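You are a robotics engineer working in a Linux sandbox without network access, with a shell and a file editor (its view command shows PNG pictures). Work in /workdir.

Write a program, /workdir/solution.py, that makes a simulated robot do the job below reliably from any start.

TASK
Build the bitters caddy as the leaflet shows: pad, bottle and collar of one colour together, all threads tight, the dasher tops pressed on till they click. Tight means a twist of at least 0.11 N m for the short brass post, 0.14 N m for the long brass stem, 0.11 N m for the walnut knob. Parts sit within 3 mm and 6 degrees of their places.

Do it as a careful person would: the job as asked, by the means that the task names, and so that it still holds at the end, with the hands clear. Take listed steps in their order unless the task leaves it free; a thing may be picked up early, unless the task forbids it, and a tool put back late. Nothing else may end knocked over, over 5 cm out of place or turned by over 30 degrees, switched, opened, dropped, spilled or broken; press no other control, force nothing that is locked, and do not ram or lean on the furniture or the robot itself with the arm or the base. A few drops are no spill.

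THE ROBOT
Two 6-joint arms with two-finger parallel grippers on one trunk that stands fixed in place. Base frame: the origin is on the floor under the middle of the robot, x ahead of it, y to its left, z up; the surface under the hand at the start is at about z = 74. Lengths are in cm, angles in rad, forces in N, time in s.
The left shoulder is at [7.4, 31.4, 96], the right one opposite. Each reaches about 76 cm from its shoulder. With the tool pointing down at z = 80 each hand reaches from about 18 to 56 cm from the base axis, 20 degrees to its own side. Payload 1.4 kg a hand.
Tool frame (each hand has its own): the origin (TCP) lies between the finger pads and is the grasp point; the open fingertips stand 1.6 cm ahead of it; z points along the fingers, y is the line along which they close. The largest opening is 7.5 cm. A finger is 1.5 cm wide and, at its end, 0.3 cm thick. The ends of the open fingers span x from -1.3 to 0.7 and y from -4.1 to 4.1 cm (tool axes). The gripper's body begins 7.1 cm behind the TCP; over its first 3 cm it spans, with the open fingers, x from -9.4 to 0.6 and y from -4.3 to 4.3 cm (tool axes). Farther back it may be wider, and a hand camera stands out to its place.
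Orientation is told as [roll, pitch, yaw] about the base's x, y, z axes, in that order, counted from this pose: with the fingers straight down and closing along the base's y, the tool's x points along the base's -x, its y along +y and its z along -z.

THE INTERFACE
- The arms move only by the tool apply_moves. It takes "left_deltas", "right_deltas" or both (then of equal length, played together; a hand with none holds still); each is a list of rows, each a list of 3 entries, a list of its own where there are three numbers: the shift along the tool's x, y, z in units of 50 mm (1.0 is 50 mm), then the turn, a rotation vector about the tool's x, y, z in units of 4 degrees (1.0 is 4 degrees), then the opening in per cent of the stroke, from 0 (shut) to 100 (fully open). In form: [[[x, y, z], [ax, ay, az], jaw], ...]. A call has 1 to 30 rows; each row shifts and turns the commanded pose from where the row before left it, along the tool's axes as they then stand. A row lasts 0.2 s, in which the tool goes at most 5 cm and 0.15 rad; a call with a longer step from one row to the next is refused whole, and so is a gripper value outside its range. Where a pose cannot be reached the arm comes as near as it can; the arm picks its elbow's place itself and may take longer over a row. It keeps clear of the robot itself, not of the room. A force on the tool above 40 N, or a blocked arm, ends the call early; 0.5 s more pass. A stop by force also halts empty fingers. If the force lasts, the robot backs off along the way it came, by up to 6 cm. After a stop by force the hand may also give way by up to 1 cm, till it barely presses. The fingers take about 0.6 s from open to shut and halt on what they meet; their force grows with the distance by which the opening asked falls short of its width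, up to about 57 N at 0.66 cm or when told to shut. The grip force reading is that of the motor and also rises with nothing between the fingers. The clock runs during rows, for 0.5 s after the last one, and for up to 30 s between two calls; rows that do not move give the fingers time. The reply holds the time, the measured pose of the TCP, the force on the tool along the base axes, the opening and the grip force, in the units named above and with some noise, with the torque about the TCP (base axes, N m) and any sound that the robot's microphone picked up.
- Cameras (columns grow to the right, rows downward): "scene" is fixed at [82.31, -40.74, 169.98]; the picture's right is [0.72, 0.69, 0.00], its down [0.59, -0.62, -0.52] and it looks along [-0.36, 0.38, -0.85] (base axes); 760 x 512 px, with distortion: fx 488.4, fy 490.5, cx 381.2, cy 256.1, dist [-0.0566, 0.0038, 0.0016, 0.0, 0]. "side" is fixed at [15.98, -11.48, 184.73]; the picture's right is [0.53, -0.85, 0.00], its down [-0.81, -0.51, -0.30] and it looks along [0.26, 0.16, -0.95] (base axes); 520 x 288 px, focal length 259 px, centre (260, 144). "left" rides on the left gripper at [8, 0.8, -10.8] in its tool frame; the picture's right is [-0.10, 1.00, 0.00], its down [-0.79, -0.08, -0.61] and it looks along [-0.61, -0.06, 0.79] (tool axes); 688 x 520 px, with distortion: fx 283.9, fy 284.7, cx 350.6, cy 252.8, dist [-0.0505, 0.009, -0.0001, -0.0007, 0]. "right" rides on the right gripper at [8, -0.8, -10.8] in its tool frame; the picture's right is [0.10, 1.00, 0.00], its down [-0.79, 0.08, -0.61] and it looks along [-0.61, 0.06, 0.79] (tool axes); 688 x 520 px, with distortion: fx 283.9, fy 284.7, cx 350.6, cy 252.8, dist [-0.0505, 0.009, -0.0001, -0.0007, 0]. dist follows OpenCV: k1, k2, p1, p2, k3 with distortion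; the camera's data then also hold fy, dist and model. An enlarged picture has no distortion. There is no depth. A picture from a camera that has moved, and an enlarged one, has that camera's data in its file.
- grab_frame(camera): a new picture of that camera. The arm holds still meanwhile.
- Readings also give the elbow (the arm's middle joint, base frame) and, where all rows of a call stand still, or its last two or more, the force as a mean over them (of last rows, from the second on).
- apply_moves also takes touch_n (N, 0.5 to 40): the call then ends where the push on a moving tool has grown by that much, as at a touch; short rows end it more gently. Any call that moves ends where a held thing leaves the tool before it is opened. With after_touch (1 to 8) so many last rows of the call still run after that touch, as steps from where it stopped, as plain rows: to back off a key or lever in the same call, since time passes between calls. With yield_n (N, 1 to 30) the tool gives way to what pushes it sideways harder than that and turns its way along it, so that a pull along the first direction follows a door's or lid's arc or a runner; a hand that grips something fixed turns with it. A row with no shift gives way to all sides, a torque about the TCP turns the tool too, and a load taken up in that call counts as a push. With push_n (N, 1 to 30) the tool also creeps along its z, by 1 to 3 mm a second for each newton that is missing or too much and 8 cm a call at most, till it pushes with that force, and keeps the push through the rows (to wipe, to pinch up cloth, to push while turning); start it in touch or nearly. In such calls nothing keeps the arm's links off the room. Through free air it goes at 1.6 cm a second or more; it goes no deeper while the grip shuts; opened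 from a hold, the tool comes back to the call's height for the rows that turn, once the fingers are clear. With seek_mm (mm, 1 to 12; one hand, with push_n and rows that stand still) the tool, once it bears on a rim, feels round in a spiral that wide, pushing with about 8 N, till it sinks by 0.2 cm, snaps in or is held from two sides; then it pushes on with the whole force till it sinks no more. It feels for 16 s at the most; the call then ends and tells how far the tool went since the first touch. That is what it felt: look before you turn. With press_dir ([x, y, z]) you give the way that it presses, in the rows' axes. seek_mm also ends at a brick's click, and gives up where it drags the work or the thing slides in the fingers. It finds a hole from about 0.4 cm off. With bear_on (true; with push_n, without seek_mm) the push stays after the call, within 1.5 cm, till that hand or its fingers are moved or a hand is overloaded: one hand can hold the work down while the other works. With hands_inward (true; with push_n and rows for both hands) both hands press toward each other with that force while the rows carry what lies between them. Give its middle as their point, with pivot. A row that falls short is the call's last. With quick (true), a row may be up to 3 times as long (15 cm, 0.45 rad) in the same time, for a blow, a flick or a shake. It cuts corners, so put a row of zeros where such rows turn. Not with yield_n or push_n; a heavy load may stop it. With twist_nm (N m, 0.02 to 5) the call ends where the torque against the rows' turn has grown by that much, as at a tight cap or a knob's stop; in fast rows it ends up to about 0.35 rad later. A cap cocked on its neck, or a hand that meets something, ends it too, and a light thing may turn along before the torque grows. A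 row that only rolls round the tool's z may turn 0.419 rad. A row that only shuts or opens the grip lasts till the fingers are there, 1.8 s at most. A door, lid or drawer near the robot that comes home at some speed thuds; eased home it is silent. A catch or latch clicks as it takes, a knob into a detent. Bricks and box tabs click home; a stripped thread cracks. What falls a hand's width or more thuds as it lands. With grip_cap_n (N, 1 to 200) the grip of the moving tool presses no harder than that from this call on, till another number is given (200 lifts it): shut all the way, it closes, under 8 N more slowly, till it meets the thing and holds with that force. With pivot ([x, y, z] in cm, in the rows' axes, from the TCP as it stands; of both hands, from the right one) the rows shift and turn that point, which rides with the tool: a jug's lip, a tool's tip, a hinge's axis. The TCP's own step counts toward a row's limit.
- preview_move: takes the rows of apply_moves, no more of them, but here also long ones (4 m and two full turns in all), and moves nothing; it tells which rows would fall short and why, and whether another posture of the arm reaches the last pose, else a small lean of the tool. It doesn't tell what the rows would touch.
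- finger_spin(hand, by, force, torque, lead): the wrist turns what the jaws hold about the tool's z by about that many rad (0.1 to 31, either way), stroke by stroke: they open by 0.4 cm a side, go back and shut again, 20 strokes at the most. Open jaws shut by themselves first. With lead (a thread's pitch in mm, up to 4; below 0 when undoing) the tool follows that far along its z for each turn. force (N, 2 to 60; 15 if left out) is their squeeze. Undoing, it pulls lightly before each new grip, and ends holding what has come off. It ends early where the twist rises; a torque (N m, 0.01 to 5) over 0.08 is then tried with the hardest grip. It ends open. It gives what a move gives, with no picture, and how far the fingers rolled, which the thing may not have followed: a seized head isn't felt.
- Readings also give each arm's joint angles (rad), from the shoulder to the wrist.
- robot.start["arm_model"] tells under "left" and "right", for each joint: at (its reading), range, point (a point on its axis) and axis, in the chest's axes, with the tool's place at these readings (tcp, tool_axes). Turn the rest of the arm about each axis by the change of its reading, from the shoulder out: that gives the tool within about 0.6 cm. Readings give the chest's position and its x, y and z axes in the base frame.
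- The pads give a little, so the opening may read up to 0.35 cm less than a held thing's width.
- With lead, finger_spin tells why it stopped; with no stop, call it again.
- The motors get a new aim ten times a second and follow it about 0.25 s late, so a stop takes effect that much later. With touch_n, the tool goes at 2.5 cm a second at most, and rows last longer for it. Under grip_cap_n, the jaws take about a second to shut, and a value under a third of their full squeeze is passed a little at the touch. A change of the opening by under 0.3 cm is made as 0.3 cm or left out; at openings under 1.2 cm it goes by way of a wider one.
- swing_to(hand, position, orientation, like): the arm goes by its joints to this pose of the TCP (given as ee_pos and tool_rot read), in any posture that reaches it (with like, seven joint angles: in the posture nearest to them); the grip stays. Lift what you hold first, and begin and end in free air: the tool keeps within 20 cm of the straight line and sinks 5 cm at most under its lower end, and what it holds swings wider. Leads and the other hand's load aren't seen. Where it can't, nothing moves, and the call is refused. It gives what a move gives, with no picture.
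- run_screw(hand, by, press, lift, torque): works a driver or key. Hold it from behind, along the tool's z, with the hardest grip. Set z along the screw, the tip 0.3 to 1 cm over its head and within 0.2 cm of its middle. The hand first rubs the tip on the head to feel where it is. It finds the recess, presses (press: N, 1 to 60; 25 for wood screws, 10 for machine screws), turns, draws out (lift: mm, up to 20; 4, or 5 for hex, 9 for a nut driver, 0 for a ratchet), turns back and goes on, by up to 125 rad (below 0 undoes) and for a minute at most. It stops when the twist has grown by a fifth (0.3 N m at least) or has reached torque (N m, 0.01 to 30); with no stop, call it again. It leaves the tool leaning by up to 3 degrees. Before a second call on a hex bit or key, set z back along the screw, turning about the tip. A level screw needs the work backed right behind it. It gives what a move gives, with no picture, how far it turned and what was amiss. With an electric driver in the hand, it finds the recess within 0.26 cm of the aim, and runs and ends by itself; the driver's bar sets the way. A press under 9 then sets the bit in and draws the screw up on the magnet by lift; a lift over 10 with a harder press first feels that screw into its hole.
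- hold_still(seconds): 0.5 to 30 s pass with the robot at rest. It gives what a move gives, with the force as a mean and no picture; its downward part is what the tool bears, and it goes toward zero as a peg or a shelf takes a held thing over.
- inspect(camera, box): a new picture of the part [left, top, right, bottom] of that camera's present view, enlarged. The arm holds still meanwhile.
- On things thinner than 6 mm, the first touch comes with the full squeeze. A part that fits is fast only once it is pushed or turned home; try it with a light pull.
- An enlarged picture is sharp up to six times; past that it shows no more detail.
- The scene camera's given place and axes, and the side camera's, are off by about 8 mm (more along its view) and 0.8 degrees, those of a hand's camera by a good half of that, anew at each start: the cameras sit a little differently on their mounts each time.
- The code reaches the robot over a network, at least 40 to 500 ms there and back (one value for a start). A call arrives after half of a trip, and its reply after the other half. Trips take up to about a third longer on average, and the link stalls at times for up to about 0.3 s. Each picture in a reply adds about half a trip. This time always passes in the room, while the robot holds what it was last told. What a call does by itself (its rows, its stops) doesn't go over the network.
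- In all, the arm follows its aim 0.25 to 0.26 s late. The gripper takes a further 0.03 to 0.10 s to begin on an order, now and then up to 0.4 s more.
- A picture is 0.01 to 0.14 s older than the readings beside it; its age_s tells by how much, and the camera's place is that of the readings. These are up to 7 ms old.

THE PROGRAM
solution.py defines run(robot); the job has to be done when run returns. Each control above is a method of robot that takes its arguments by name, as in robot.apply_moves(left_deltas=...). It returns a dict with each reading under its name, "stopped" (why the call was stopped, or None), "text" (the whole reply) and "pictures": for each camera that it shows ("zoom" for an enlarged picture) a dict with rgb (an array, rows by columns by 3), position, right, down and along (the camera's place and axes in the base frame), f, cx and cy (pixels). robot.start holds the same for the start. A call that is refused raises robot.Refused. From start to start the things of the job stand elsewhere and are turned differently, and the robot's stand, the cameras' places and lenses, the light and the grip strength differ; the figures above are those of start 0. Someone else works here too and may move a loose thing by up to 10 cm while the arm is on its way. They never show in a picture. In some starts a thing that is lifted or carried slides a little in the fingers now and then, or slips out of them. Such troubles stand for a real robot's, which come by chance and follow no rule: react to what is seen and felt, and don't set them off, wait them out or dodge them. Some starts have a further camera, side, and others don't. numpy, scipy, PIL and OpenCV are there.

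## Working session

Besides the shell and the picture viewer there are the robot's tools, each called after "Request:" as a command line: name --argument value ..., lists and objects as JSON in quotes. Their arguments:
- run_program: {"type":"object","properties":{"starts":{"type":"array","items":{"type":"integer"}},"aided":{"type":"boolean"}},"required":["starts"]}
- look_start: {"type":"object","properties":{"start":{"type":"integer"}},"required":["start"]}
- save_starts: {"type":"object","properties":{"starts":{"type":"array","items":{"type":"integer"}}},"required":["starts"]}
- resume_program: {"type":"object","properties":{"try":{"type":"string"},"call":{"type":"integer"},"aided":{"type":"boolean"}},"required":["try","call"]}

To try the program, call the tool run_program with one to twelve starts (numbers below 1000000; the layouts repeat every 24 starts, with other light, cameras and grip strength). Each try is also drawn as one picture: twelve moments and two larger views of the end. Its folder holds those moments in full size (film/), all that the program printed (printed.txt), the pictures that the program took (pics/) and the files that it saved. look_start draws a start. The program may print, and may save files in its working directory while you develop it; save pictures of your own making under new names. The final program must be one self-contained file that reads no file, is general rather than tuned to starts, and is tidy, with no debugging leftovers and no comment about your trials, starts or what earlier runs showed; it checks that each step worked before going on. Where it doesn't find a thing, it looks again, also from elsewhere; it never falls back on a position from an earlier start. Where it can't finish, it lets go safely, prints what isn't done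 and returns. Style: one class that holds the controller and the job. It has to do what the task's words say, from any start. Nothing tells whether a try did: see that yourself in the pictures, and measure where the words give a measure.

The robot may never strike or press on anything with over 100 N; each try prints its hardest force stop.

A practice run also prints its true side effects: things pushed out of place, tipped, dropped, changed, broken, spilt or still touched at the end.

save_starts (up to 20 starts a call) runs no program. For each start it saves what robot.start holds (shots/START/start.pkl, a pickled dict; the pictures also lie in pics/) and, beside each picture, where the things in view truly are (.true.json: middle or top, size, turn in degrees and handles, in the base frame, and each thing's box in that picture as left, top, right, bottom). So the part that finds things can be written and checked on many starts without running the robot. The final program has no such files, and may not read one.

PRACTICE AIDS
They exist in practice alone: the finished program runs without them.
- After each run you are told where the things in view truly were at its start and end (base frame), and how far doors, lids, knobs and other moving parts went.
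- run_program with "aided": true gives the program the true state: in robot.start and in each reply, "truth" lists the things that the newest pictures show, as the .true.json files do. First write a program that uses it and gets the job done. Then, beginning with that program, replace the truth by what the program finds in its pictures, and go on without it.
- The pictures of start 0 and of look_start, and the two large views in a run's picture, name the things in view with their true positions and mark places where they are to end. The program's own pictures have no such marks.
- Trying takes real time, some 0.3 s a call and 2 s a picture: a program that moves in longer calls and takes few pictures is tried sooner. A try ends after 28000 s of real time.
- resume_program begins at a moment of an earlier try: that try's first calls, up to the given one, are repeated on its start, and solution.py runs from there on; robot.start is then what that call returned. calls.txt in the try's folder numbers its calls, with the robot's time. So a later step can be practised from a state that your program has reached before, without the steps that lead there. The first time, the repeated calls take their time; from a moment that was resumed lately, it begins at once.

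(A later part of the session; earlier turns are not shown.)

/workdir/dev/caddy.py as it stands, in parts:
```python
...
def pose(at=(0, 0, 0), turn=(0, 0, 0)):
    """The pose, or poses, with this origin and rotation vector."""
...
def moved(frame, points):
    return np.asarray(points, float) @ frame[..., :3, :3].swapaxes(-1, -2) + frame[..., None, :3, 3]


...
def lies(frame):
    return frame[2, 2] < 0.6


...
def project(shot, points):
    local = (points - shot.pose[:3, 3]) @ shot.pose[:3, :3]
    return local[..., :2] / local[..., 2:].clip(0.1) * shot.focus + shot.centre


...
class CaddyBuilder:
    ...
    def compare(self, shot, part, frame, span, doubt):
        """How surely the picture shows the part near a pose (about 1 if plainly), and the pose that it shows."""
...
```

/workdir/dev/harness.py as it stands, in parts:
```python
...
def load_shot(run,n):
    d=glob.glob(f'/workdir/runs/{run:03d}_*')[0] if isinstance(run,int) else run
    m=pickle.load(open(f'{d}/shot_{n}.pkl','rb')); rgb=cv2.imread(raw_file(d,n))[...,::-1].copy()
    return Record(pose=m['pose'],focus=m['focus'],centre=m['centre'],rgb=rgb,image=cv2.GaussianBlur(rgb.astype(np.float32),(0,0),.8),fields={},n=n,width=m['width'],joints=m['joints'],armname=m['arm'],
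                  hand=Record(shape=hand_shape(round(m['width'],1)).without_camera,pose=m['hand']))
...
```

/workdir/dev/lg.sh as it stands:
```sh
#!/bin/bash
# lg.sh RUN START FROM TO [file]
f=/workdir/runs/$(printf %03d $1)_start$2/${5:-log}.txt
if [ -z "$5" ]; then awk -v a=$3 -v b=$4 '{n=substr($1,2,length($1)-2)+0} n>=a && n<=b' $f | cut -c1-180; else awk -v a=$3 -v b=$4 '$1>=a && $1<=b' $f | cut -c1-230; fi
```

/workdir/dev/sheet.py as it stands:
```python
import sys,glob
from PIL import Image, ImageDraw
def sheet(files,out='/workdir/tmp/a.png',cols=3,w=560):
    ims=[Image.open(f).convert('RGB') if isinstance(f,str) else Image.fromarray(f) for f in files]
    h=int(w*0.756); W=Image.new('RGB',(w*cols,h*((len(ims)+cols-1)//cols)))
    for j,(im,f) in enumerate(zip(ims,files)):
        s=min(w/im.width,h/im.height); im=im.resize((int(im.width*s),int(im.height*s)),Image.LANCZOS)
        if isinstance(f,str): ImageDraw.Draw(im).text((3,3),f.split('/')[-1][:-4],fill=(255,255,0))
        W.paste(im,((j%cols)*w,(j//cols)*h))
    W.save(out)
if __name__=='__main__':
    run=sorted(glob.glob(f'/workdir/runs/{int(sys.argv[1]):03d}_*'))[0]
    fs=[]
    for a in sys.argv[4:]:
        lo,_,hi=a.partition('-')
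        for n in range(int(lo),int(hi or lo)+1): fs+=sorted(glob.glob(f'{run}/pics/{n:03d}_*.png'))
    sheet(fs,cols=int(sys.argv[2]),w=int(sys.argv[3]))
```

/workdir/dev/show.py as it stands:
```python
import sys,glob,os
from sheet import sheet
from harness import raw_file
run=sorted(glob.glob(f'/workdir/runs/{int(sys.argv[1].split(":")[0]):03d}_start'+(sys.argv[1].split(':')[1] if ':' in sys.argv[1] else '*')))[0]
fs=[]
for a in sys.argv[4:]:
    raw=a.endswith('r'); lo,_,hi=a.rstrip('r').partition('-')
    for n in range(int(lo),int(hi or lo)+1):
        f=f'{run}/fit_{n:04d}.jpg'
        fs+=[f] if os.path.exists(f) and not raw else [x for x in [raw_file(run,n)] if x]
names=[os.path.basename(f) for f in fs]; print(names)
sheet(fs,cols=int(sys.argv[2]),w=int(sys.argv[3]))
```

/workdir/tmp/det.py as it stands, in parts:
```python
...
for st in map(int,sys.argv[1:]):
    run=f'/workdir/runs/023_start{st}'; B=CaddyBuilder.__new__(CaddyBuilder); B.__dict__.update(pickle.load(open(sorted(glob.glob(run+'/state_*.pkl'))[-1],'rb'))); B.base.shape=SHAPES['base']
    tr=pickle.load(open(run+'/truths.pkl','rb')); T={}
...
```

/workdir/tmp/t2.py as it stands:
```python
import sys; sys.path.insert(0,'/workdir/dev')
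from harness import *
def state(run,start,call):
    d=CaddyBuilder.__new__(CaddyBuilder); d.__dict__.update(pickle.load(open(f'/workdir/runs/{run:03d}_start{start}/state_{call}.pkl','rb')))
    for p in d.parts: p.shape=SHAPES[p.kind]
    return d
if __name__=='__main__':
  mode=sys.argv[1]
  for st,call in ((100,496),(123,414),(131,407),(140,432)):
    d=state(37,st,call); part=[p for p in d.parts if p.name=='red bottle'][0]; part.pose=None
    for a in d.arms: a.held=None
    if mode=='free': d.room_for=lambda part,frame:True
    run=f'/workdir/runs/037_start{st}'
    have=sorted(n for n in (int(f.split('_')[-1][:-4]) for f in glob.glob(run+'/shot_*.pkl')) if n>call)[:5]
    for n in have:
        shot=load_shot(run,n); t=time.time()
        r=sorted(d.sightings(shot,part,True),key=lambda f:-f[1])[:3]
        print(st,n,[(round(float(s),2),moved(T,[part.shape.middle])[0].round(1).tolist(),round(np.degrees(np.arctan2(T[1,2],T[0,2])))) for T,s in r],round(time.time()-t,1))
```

View /workdir/tmp/a.png

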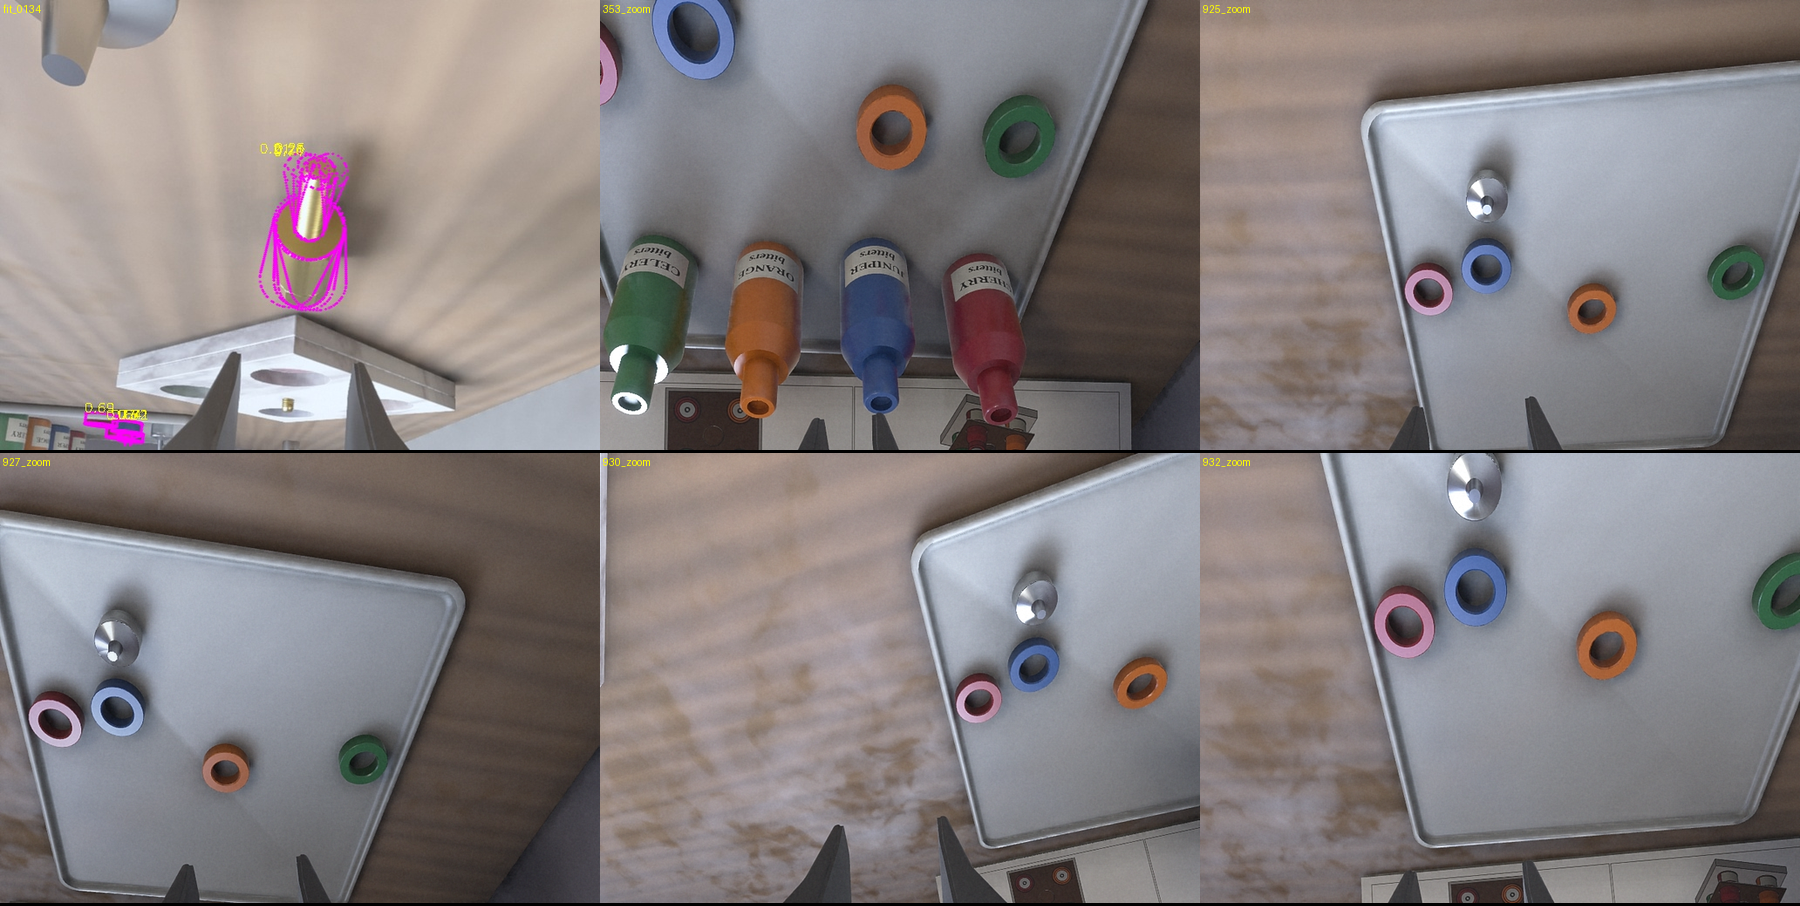

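```bash
cd /workdir; dev/lg.sh 38 102 700 765;  grep -h "set down\|SETBACK the brass stem\|install brass stem" runs/038_start10[02]/log.txt runs/038_start123/log.txt runs/038_start113/log.txt| cut -c1-100 | awk '/install brass stem/{f=1} f' | head -70; cd dev; python3 show.py 38:102 3 600 725-755 | cut -c1-300
```

```text
[700]   recognise brass stem None
[702]   recognise brass stem [ 52.4 -19.9  74.9   1.8  89.9  -1.8]
[703]   hold [ 57.5 -20.1  76. ] tilt 30 q [0.2  0.92 1.42 0.28 1.67 0.23]
[706]     saw brass stem True 0.95 [-0.21 -0.11  0.45  0.02  0.17 -0.27]
[706]   hold [ 57.3 -20.3  76.5] tilt 30 q [0.2  0.91 1.43 0.29 1.67 0.23]
[710]     saw brass stem True 0.87 [-0.07  0.04  0.01  0.01  0.11 -0.03]
[716]     held 1.07 [ 0.04  0.03 -0.01 -0.02 -0.31 -0.02] grasp [  5.    0.   -1.6   0.1 -60.3   0.1]
[720]   set down [ 0.02 -0.13 -0.03 -0.19  0.16 -0.11] [-0.12, 0.04, -0.02]
[724]   hold [ 28.6 -21.3  76. ] tilt 42 q [ 0.04  0.44  2.38  0.51  0.84 -1.85]
[729]     saw brass stem True 0.84 [ 0.21  0.51 -0.24 -0.63 -0.18  0.44]
[729]     saw dasher True 1.19 [-0.38  0.32  0.1   0.09  0.14 -0.49]
[729]   hold [ 28.9 -20.8  75.8] tilt 41 q [ 0.06  0.45  2.38  0.49  0.84 -1.83]
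[732]     saw brass stem True 0.84 [ 0.03  0.    0.02 -0.08 -0.14  0.03]
[738]     held 0.83 [-0.02 -0.04 -0.07  0.41 -0.05  0.46] grasp [  -4.    -0.     4.9 -163.9   -0.4  -73.4]
[743]   set down [ 0.56 -0.09  0.96 -0.81 -2.04  0.18] [-0.04, 0.03, 0.01]
[747]   hold [ 25.  -29.   80.7] tilt 0 q [ 0.08  0.14  2.43  0.57  1.55 -0.17]
[751]     saw brass stem False 0.43 [0. 0. 0. 0. 0. 0.]
[751] SETBACK the brass stem isn't where it was
[751] ===== before regain t=1629 cpu=97
[752] install brass stem
[754]   recognise brass stem [ 18.4 -33.1  74.7 -24.4  87.7  24.3]
[755]   hold [ 22.9 -30.7  75.8] tilt 21 q [ 0.01  0.56  2.26  0.68  1.46 -0.57]
[758]     saw brass stem True 0.98 [-0.37  0.27  0.29 -0.05  0.16  0.18]
[758]   hold [ 22.6 -30.4  76.1] tilt 21 q [ 0.02  0.54  2.27  0.69  1.46 -0.56]
[761]     saw brass stem True 1.05 [-0.02 -0.02  0.01 -0.09  0.09 -0.13]
[673] install brass stem
[695] install brass stem
[728]   set down [ 0.07 -0.19  0.11 -0.14  0.09 -0.4 ] [-0.05, 0.0, -0.03]
[751]   set down [ 0.05  0.05 -0.21  0.07 -0.06 -0.12] [-0.06, 0.04, 0.0]
[759] SETBACK the brass stem isn't where it was
[760] install brass stem
[791]   set down [-0.14 -0.18  0.02 -0.13 -0.17 -0.73] [0.1, 0.03, 0.04]
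[813]   set down [ 0.23 -0.12 -0.06 -0.27 -0.52 -0.01] [-0.03, 0.08, -0.01]
[821] SETBACK the brass stem isn't where it was
[822] install brass stem
[842]   set down [ 0.21 -0.18  0.11  0.21 -0.36 -0.42] [0.01, 0.1, -0.05]
[865]   set down [ 0.13 -0.09  0.86 -0.03 -0.98 -0.21] [0.0, 0.03, 0.04]
[873] SETBACK the brass stem isn't where it was
[875] install brass stem
[910]   set down [-0.18 -0.31 -0.03 -0.19 -0.39 -0.34] [-0.77, -0.38, -0.22]
[934]   set down [ 0.06 -0.01  0.16  0.01 -0.29  0.04] [-0.01, 0.06, 0.03]
[123]   set down [ 0.15  0.16  0.04 -0.13 -0.44  0.27] [-0.06, 0.06, -0.09]
[147]   set down [-0.   -0.12  0.22 -0.3  -0.14 -0.03] [-0.08, 0.05, 0.04]
[447]   set down [ 0.21 -0.42  0.13  0.19 -0.26 -0.62] [-0.04, 0.04, 0.01]
[473]   set down [ 0.11  0.21  0.15  0.26 -0.15  0.11] [0.06, 0.01, 0.0]
[558]   set down [ 0.23 -0.49  0.03 -0.02  0.09 -0.84] [-0.02, 0.08, 0.0]
[580]   set down [ 0.13 -0.18  0.05 -0.1  -0.26 -0.22] [-0.01, 0.05, 0.0]
[667] install brass stem
[687] install brass stem
[720]   set down [ 0.02 -0.13 -0.03 -0.19  0.16 -0.11] [-0.12, 0.04, -0.02]
[743]   set down [ 0.56 -0.09  0.96 -0.81 -2.04  0.18] [-0.04, 0.03, 0.01]
[751] SETBACK the brass stem isn't where it was
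[752] install brass stem
[776]   set down [ 0.19 -0.24  0.15 -0.17 -0.28 -0.13] [-0.01, 0.04, -0.03]
[799]   set down [ 0.06 -0.13 -0.01 -0.22 -0.16  0.19] [-0.07, 0.02, -0.04]
[807] SETBACK the brass stem isn't where it was
[808] install brass stem
[827]   set down [ 0.16 -0.23  0.1  -0.11 -0.13 -0.25] [-0.08, 0.03, -0.05]
[850]   set down [ 0.27 -0.08  0.94 -0.58 -1.29 -0.01] [-0.04, -0.11, -0.05]
[858] SETBACK the brass stem isn't where it was
[860] install brass stem
[880]   set down [-0.14  0.28 -0.04 -0.17  0.05  0.82] [0.06, 0.08, -0.05]
[903]   set down [-0.04 -0.15 -0.25 -0.36 -0.01  0.02] [-0.06, 0.05, -0.06]
[911] SETBACK the brass stem isn't where it was
[912] install brass stem
[931]   set down [ 0.16 -0.22  0.08 -0.03 -0.28 -0.19] [-0.07, 0.08, 0.01]
[955]   set down [ 0.35  0.17  0.9   0.27 -1.53 -0.02] [-0.06, 0.05, 0.0]
[963] SETBACK the brass stem isn't where it was
[964] install brass stem
[986]   set down [ 0.2  -0.22  0.18 -0.02 -0.51 -0.34] [-0.01, 0.03, 0.0]
[1010]   set down [ 0.14  0.12  0.16  0.02 -0.43  0.15] [-0.03, 0.1, 0.01]
[145]   set down [-0.08  0.2   0.18  0.18 -0.16  0.13] [-0.12, 0.04, -0.04]
[169]   set down [-0.06 -0.08  0.22 -0.26  0.22 -0.26] [-0.12, 0.03, -0.03]
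[570] install brass stem
[589] install brass stem
[619]   set down [ 0.02  0.23  0.04  0.03 -0.1   0.24] [0.0, 0.13, -0.05]
[642]   set down [ 0.12 -0.    0.38 -0.09 -0.35 -0.03] [-0.04, -0.03, -0.04]
[650] SETBACK the brass stem isn't where it was
[651] install brass stem
[670]   set down [ 0.03 -0.39 -0.02 -0.03  0.13 -0.6 ] [0.05, 0.09, -0.02]
[694]   set down [ 0.12  0.07  0.2   0.03 -0.34  0.05] [-0.03, 0.12, -0.03]
[156]   set down [ 0.29 -0.34  0.16  0.12 -0.63 -0.51] [-0.03, 0.15, -0.04]
[180]   set down [-0.08  0.08  0.12  0.12 -0.03 -0.23] [-0.03, 0.05, -0.05]
[544]   set down [-0.14 -0.12 -0.08  0.23  0.21 -0.22] [0.35, -0.06, 0.09]
[566]   set down [ 0.1  -0.2   0.09 -0.15 -0.11 -0.03] [0.02, 0.03, 0.03]
[658] install brass stem
[683]   set down [ 0.12 -0.27  0.13 -0.15 -0.14 -0.36] [-0.06, 0.05, -0.03]
[705]   set down [ 0.13  0.07  0.13 -0.21 -0.44  0.29] [-0.06, 0.09, 0.04]
['fit_0729.jpg', 'fit_0732.jpg', 'fit_0738.jpg', 'fit_0751.jpg', '814_zoom.png']
```

View /workdir/tmp/a.png

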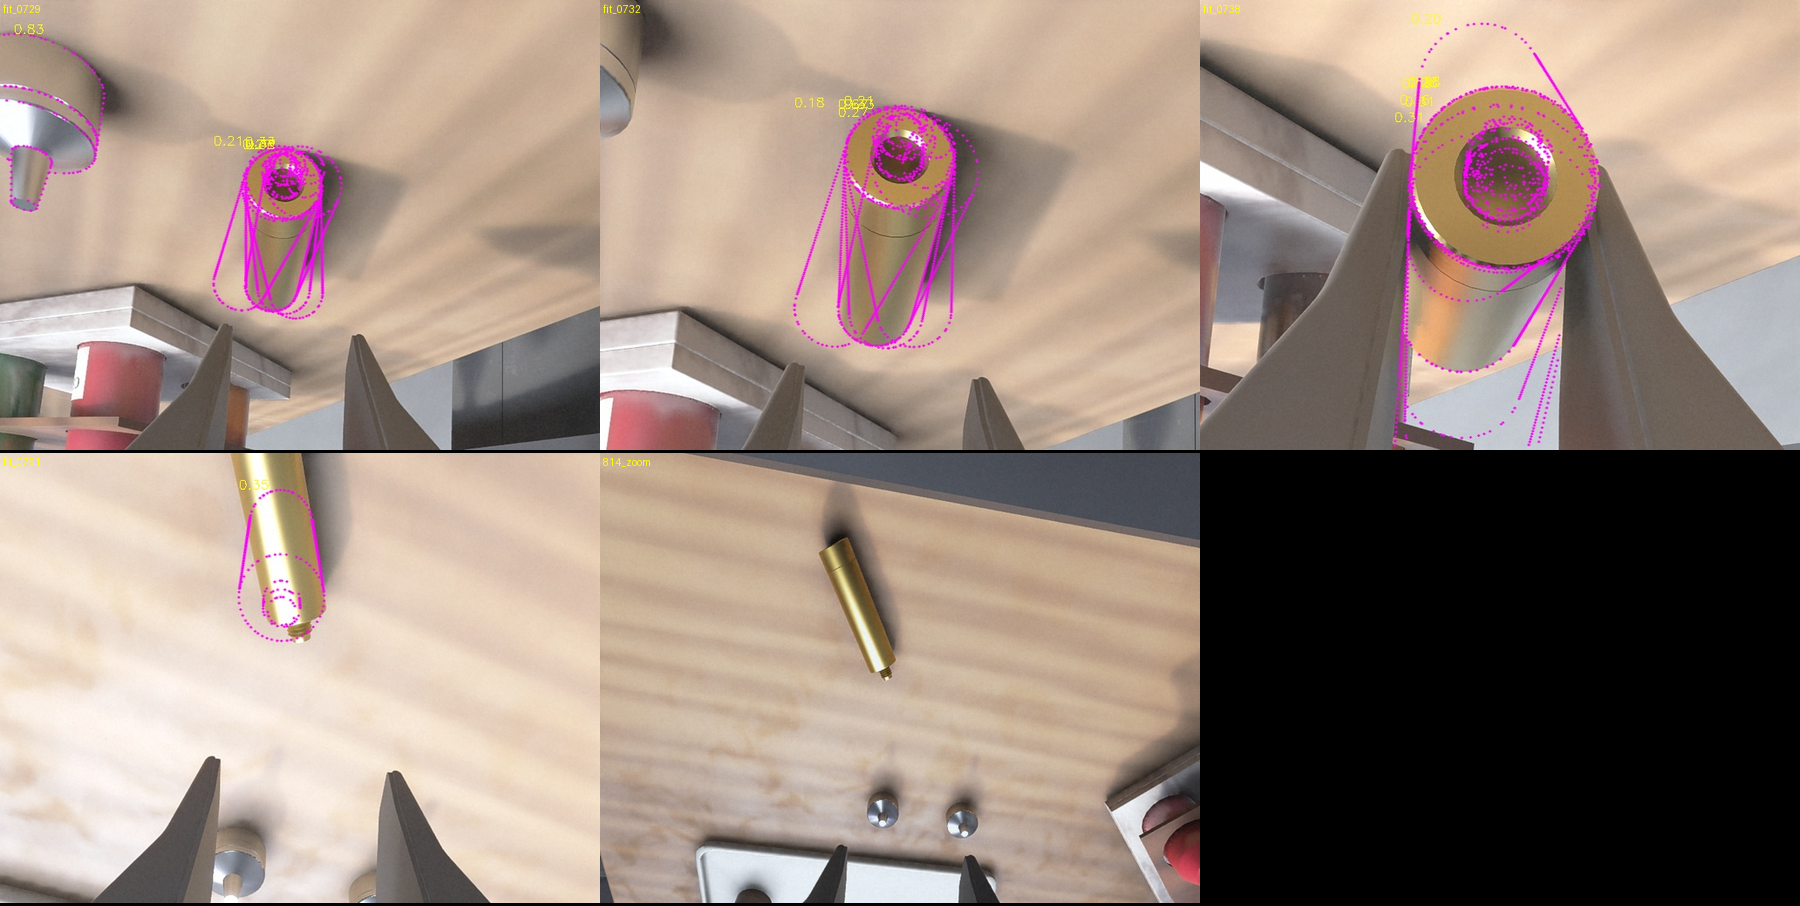

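```bash
cd /workdir; cat > tmp/t5.py <<'E'
import sys,re; sys.path.insert(0,'/workdir/tmp')
from t2 import *
tiles=[]
for run in sorted(glob.glob('/workdir/runs/03[78]_start*')):
    r,st=int(run[14:17]),int(run.split('start')[1])
    for l in open(run+'/log.txt'):
        m=re.match(r'\[(\d+)\]\s+recognise brass stem \[(.*)\]',l)
        if not m or int(m[1])<120: continue
        v=np.array(m[2].split(),float); T=pose(v[:3],np.radians(v[3:]))
        if not lies(T): continue
        n=int(m[1]); call=max(c for c in (int(f.split('_')[-1][:-4]) for f in glob.glob(run+'/state_*.pkl')) if c<=n)
        d=state(r,st,call); part=[p for p in d.parts if p.kind=='stem'][0]; part.pose=None
        for a in d.arms: a.held=None
        shot=load_shot(run,n)
        F=T@pose([0,0,7],Y*np.pi)
        (s1,T1),(s2,T2)=[d.compare(shot,part,A,1.3,[1,1,.3,.008,.008,.1]) for A in (T,F)]
        c=project(shot,moved(T,[part.shape.middle]))[0]; h=1.3*norm(np.diff(project(shot,moved(T,[[0,0,0],[0,0,7.8]])),axis=0))/2+10
        im=shot.rgb.copy(); u=project(shot,moved(T,[[0,0,9]]))[0]; cv2.circle(im,tuple(u.astype(int).tolist()),4,(255,0,255),-1)
        M=np.array([[120/h,0,120-c[0]*120/h],[0,120/h,120-c[1]*120/h]]); t=cv2.warpAffine(im,M,(240,240))
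        cv2.putText(t,f'{st}:{n} {s1:.2f} flip {s2:.2f}',(2,14),0,.45,(255,0,0),1); tiles.append(t)
while len(tiles)%7: tiles.append(tiles[0]*0)
cv2.imwrite('/workdir/tmp/a.png',np.vstack([np.hstack(tiles[i:i+7]) for i in range(0,len(tiles),7)])[...,::-1])
E
python3 tmp/t5.py
```

```text
(no output)
```

View /workdir/tmp/a.png

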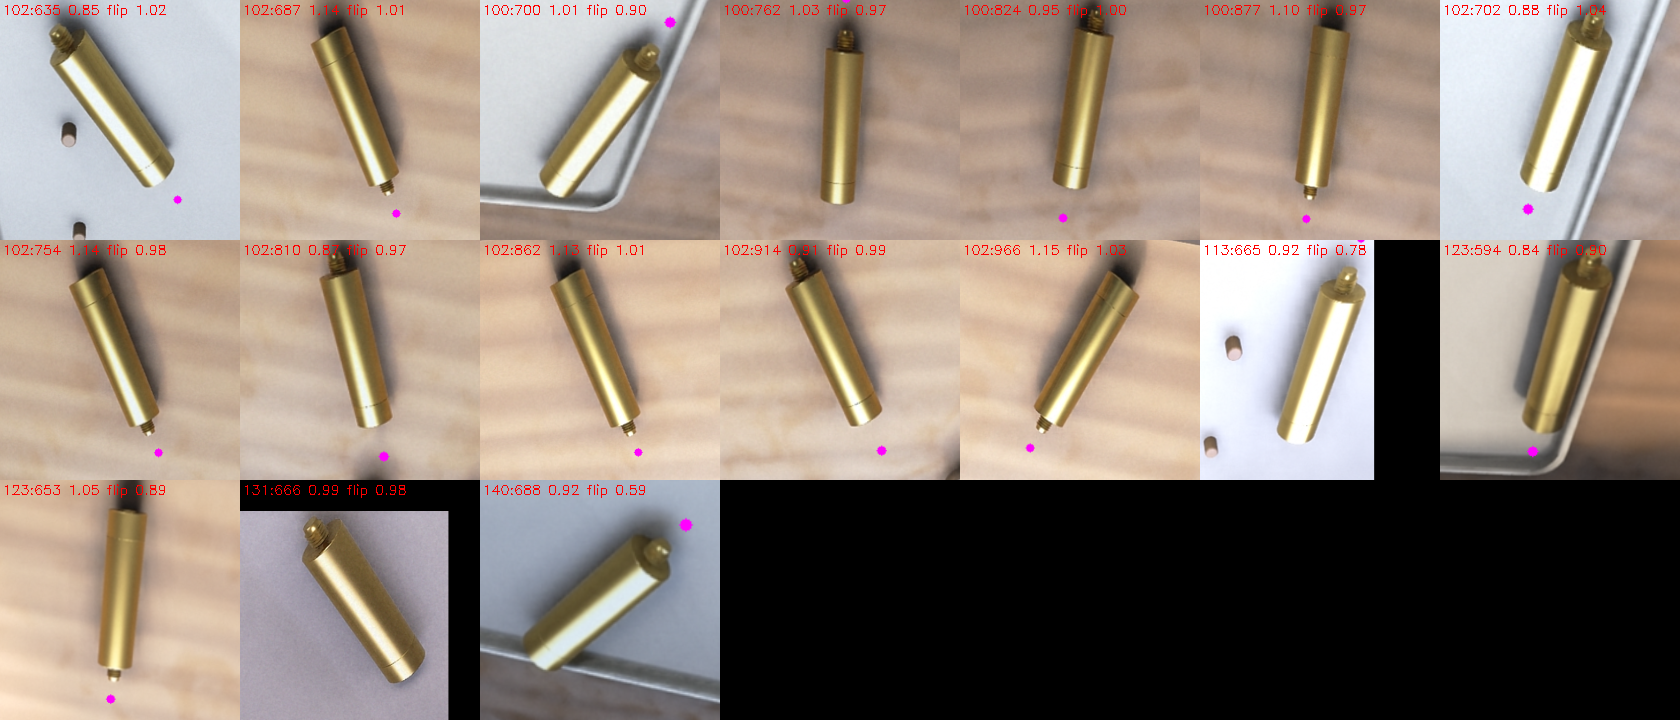

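```bash
cd /workdir; dev/lg.sh 38 102 761 810; dev/lg.sh 38 102 788 807 trace; cd dev; python3 show.py 38:102 3 600 761-807 | cut -c1-300
```

```text
[761]     saw brass stem True 1.05 [-0.02 -0.02  0.01 -0.09  0.09 -0.13]
[771]     held 1.14 [-0.02  0.05 -0.09 -0.06  0.61  0.21] grasp [   4.6    0.     2.5   13.8 -103.8  -10.4]
[771]   TIGHT WAY -0.32
[776]   set down [ 0.19 -0.24  0.15 -0.17 -0.28 -0.13] [-0.01, 0.04, -0.03]
[780]   hold [ 28.6 -21.3  76. ] tilt 42 q [ 0.04  0.44  2.38  0.51  0.84 -1.85]
[781]   TIGHT WAY -0.39
[785]     saw brass stem True 0.98 [-0.41 -0.02 -0.28  0.22  0.03  0.39]
[785]     saw dasher True 1.14 [-0.   -0.   -0.02  0.04  0.05 -0.41]
[785]   hold [ 28.3 -21.3  75.6] tilt 42 q [ 0.03  0.45  2.39  0.5   0.83 -1.87]
[788]     saw brass stem True 0.9 [ 0.04 -0.1   0.05 -0.55 -0.2   0.09]
[794]     held 0.87 [ 1.12  0.11  1.24 -0.58 13.76 -0.51] grasp [ -2.9   0.1   6.1 171.4  -0.3  52.9]
[799]   set down [ 0.06 -0.13 -0.01 -0.22 -0.16  0.19] [-0.07, 0.02, -0.04]
[803]   hold [ 28.  -29.   80.7] tilt 0 q [ 0.07  0.24  2.31  0.59  1.55 -0.17]
[807]     saw brass stem False 0.39 [0. 0. 0. 0. 0. 0.]
[807] SETBACK the brass stem isn't where it was
[807] ===== before regain t=1765 cpu=105
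[808] install brass stem
[810]   recognise brass stem [ 23.3 -31.2  74.5 -16.5  88.9  16.5]
789 apply r 3 t 1721.6 [28.56, -21.21, 78.32] [0.01, -0.758, 1.814] w 3.0 0.0 F [0.2, -0.6, 1.8] [0.02, 0.09, -0.02]
790 apply r 7 t 1723.6 [28.64, -21.14, 75.71] [0.007, -0.757, 1.817] w 3.0 0.0 F [0.7, -1.8, 3.1] [-0.01, 0.05, 0.07]
791 apply r 14 t 1727.1 [28.79, -21.27, 75.82] [-0.002, -0.749, 1.827] w 3.0 0.0 F [-0.2, 0.3, -0.6] [-0.02, -0.06, -0.02]
792 apply r 2 t 1728.5 [28.79, -21.26, 75.83] [-0.002, -0.749, 1.827] w 1.79 43.9 F [-0.58, 0.04, -0.23] [0.02, -0.03, 0.02]
793 apply r 11 t 1731.3 [29.05, -21.37, 80.39] [0.0, -0.745, 1.826] w 1.79 43.7 F [-2.5, 0.7, -4.0] [0.01, -0.1, 0.01]
795 apply r 27 t 1739.1 [29.93, -28.26, 83.37] [0.012, 0.571, 0.239] w 1.79 43.3 F [0.1, -0.7, -0.7] [0.05, 0.02, 0.0]
796 apply r 14 t 1742.5 [29.69, -28.39, 83.32] [0.003, 0.578, 0.232] w 1.79 43.1 F [1.7, -0.2, -1.4] [-0.02, 0.03, -0.02]
797 apply r 14 t 1746.0 [29.51, -28.42, 83.56] [0.002, 0.586, 0.237] w 1.79 43.2 F [-3.5, -0.8, -1.4] [0.01, -0.02, -0.02]
798 apply r 9 t 1748.4 [29.36, -28.44, 80.57] [0.003, 0.598, 0.239] w 1.79 44.0 F [-0.4, 0.7, 1.0] [0.03, -0.07, 0.0]
799 apply r 12 t 1751.5 [29.38, -28.39, 80.61] [0.007, 0.597, 0.242] w 1.79 43.8 F [7.7, 1.3, -2.1] [-0.07, 0.02, -0.04]
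800 apply r 8 t 1753.7 [29.39, -28.43, 80.6] [0.006, 0.6, 0.241] w 1.79 43.6 F [-2.0, 0.1, -0.7] [0.0, -0.02, 0.02]
801 apply r 2 t 1754.9 [29.39, -28.44, 80.6] [0.006, 0.6, 0.243] w 2.96 0.0 F [-1.48, -0.43, -0.09] [0.02, -0.07, 0.02]
802 apply r 7 t 1757.0 [29.33, -28.5, 84.91] [0.005, 0.613, 0.244] w 2.96 0.0 F [-0.7, 0.1, -2.7] [0.01, -0.06, -0.02]
803 apply r 2 t 1758.2 [29.36, -28.51, 84.94] [0.003, 0.611, 0.245] w 3.47 0.0 F [1.45, 0.4, -2.14] [0.02, -0.03, -0.04]
804 swing r 0 t 1759.2 [29.35, -28.5, 84.92] [0.005, 0.611, 0.243] w 3.47 0.1 F [0.5, 0.2, 0.5] [0.05, 0.02, -0.03]
805 apply r 9 t 1761.7 [28.35, -28.8, 85.39] [0.021, -0.005, 0.246] w 3.47 0.0 F [0.3, 0.8, -0.7] [0.02, 0.06, -0.04]
806 apply r 14 t 1765.1 [28.43, -28.72, 85.46] [0.026, -0.005, 0.248] w 3.47 0.1 F [-1.1, 0.0, 0.2] [0.01, 0.02, 0.02]
['fit_0761.jpg', 'fit_0771.jpg', 'fit_0785.jpg', 'fit_0788.jpg', 'fit_0794.jpg', 'fit_0807.jpg']
```

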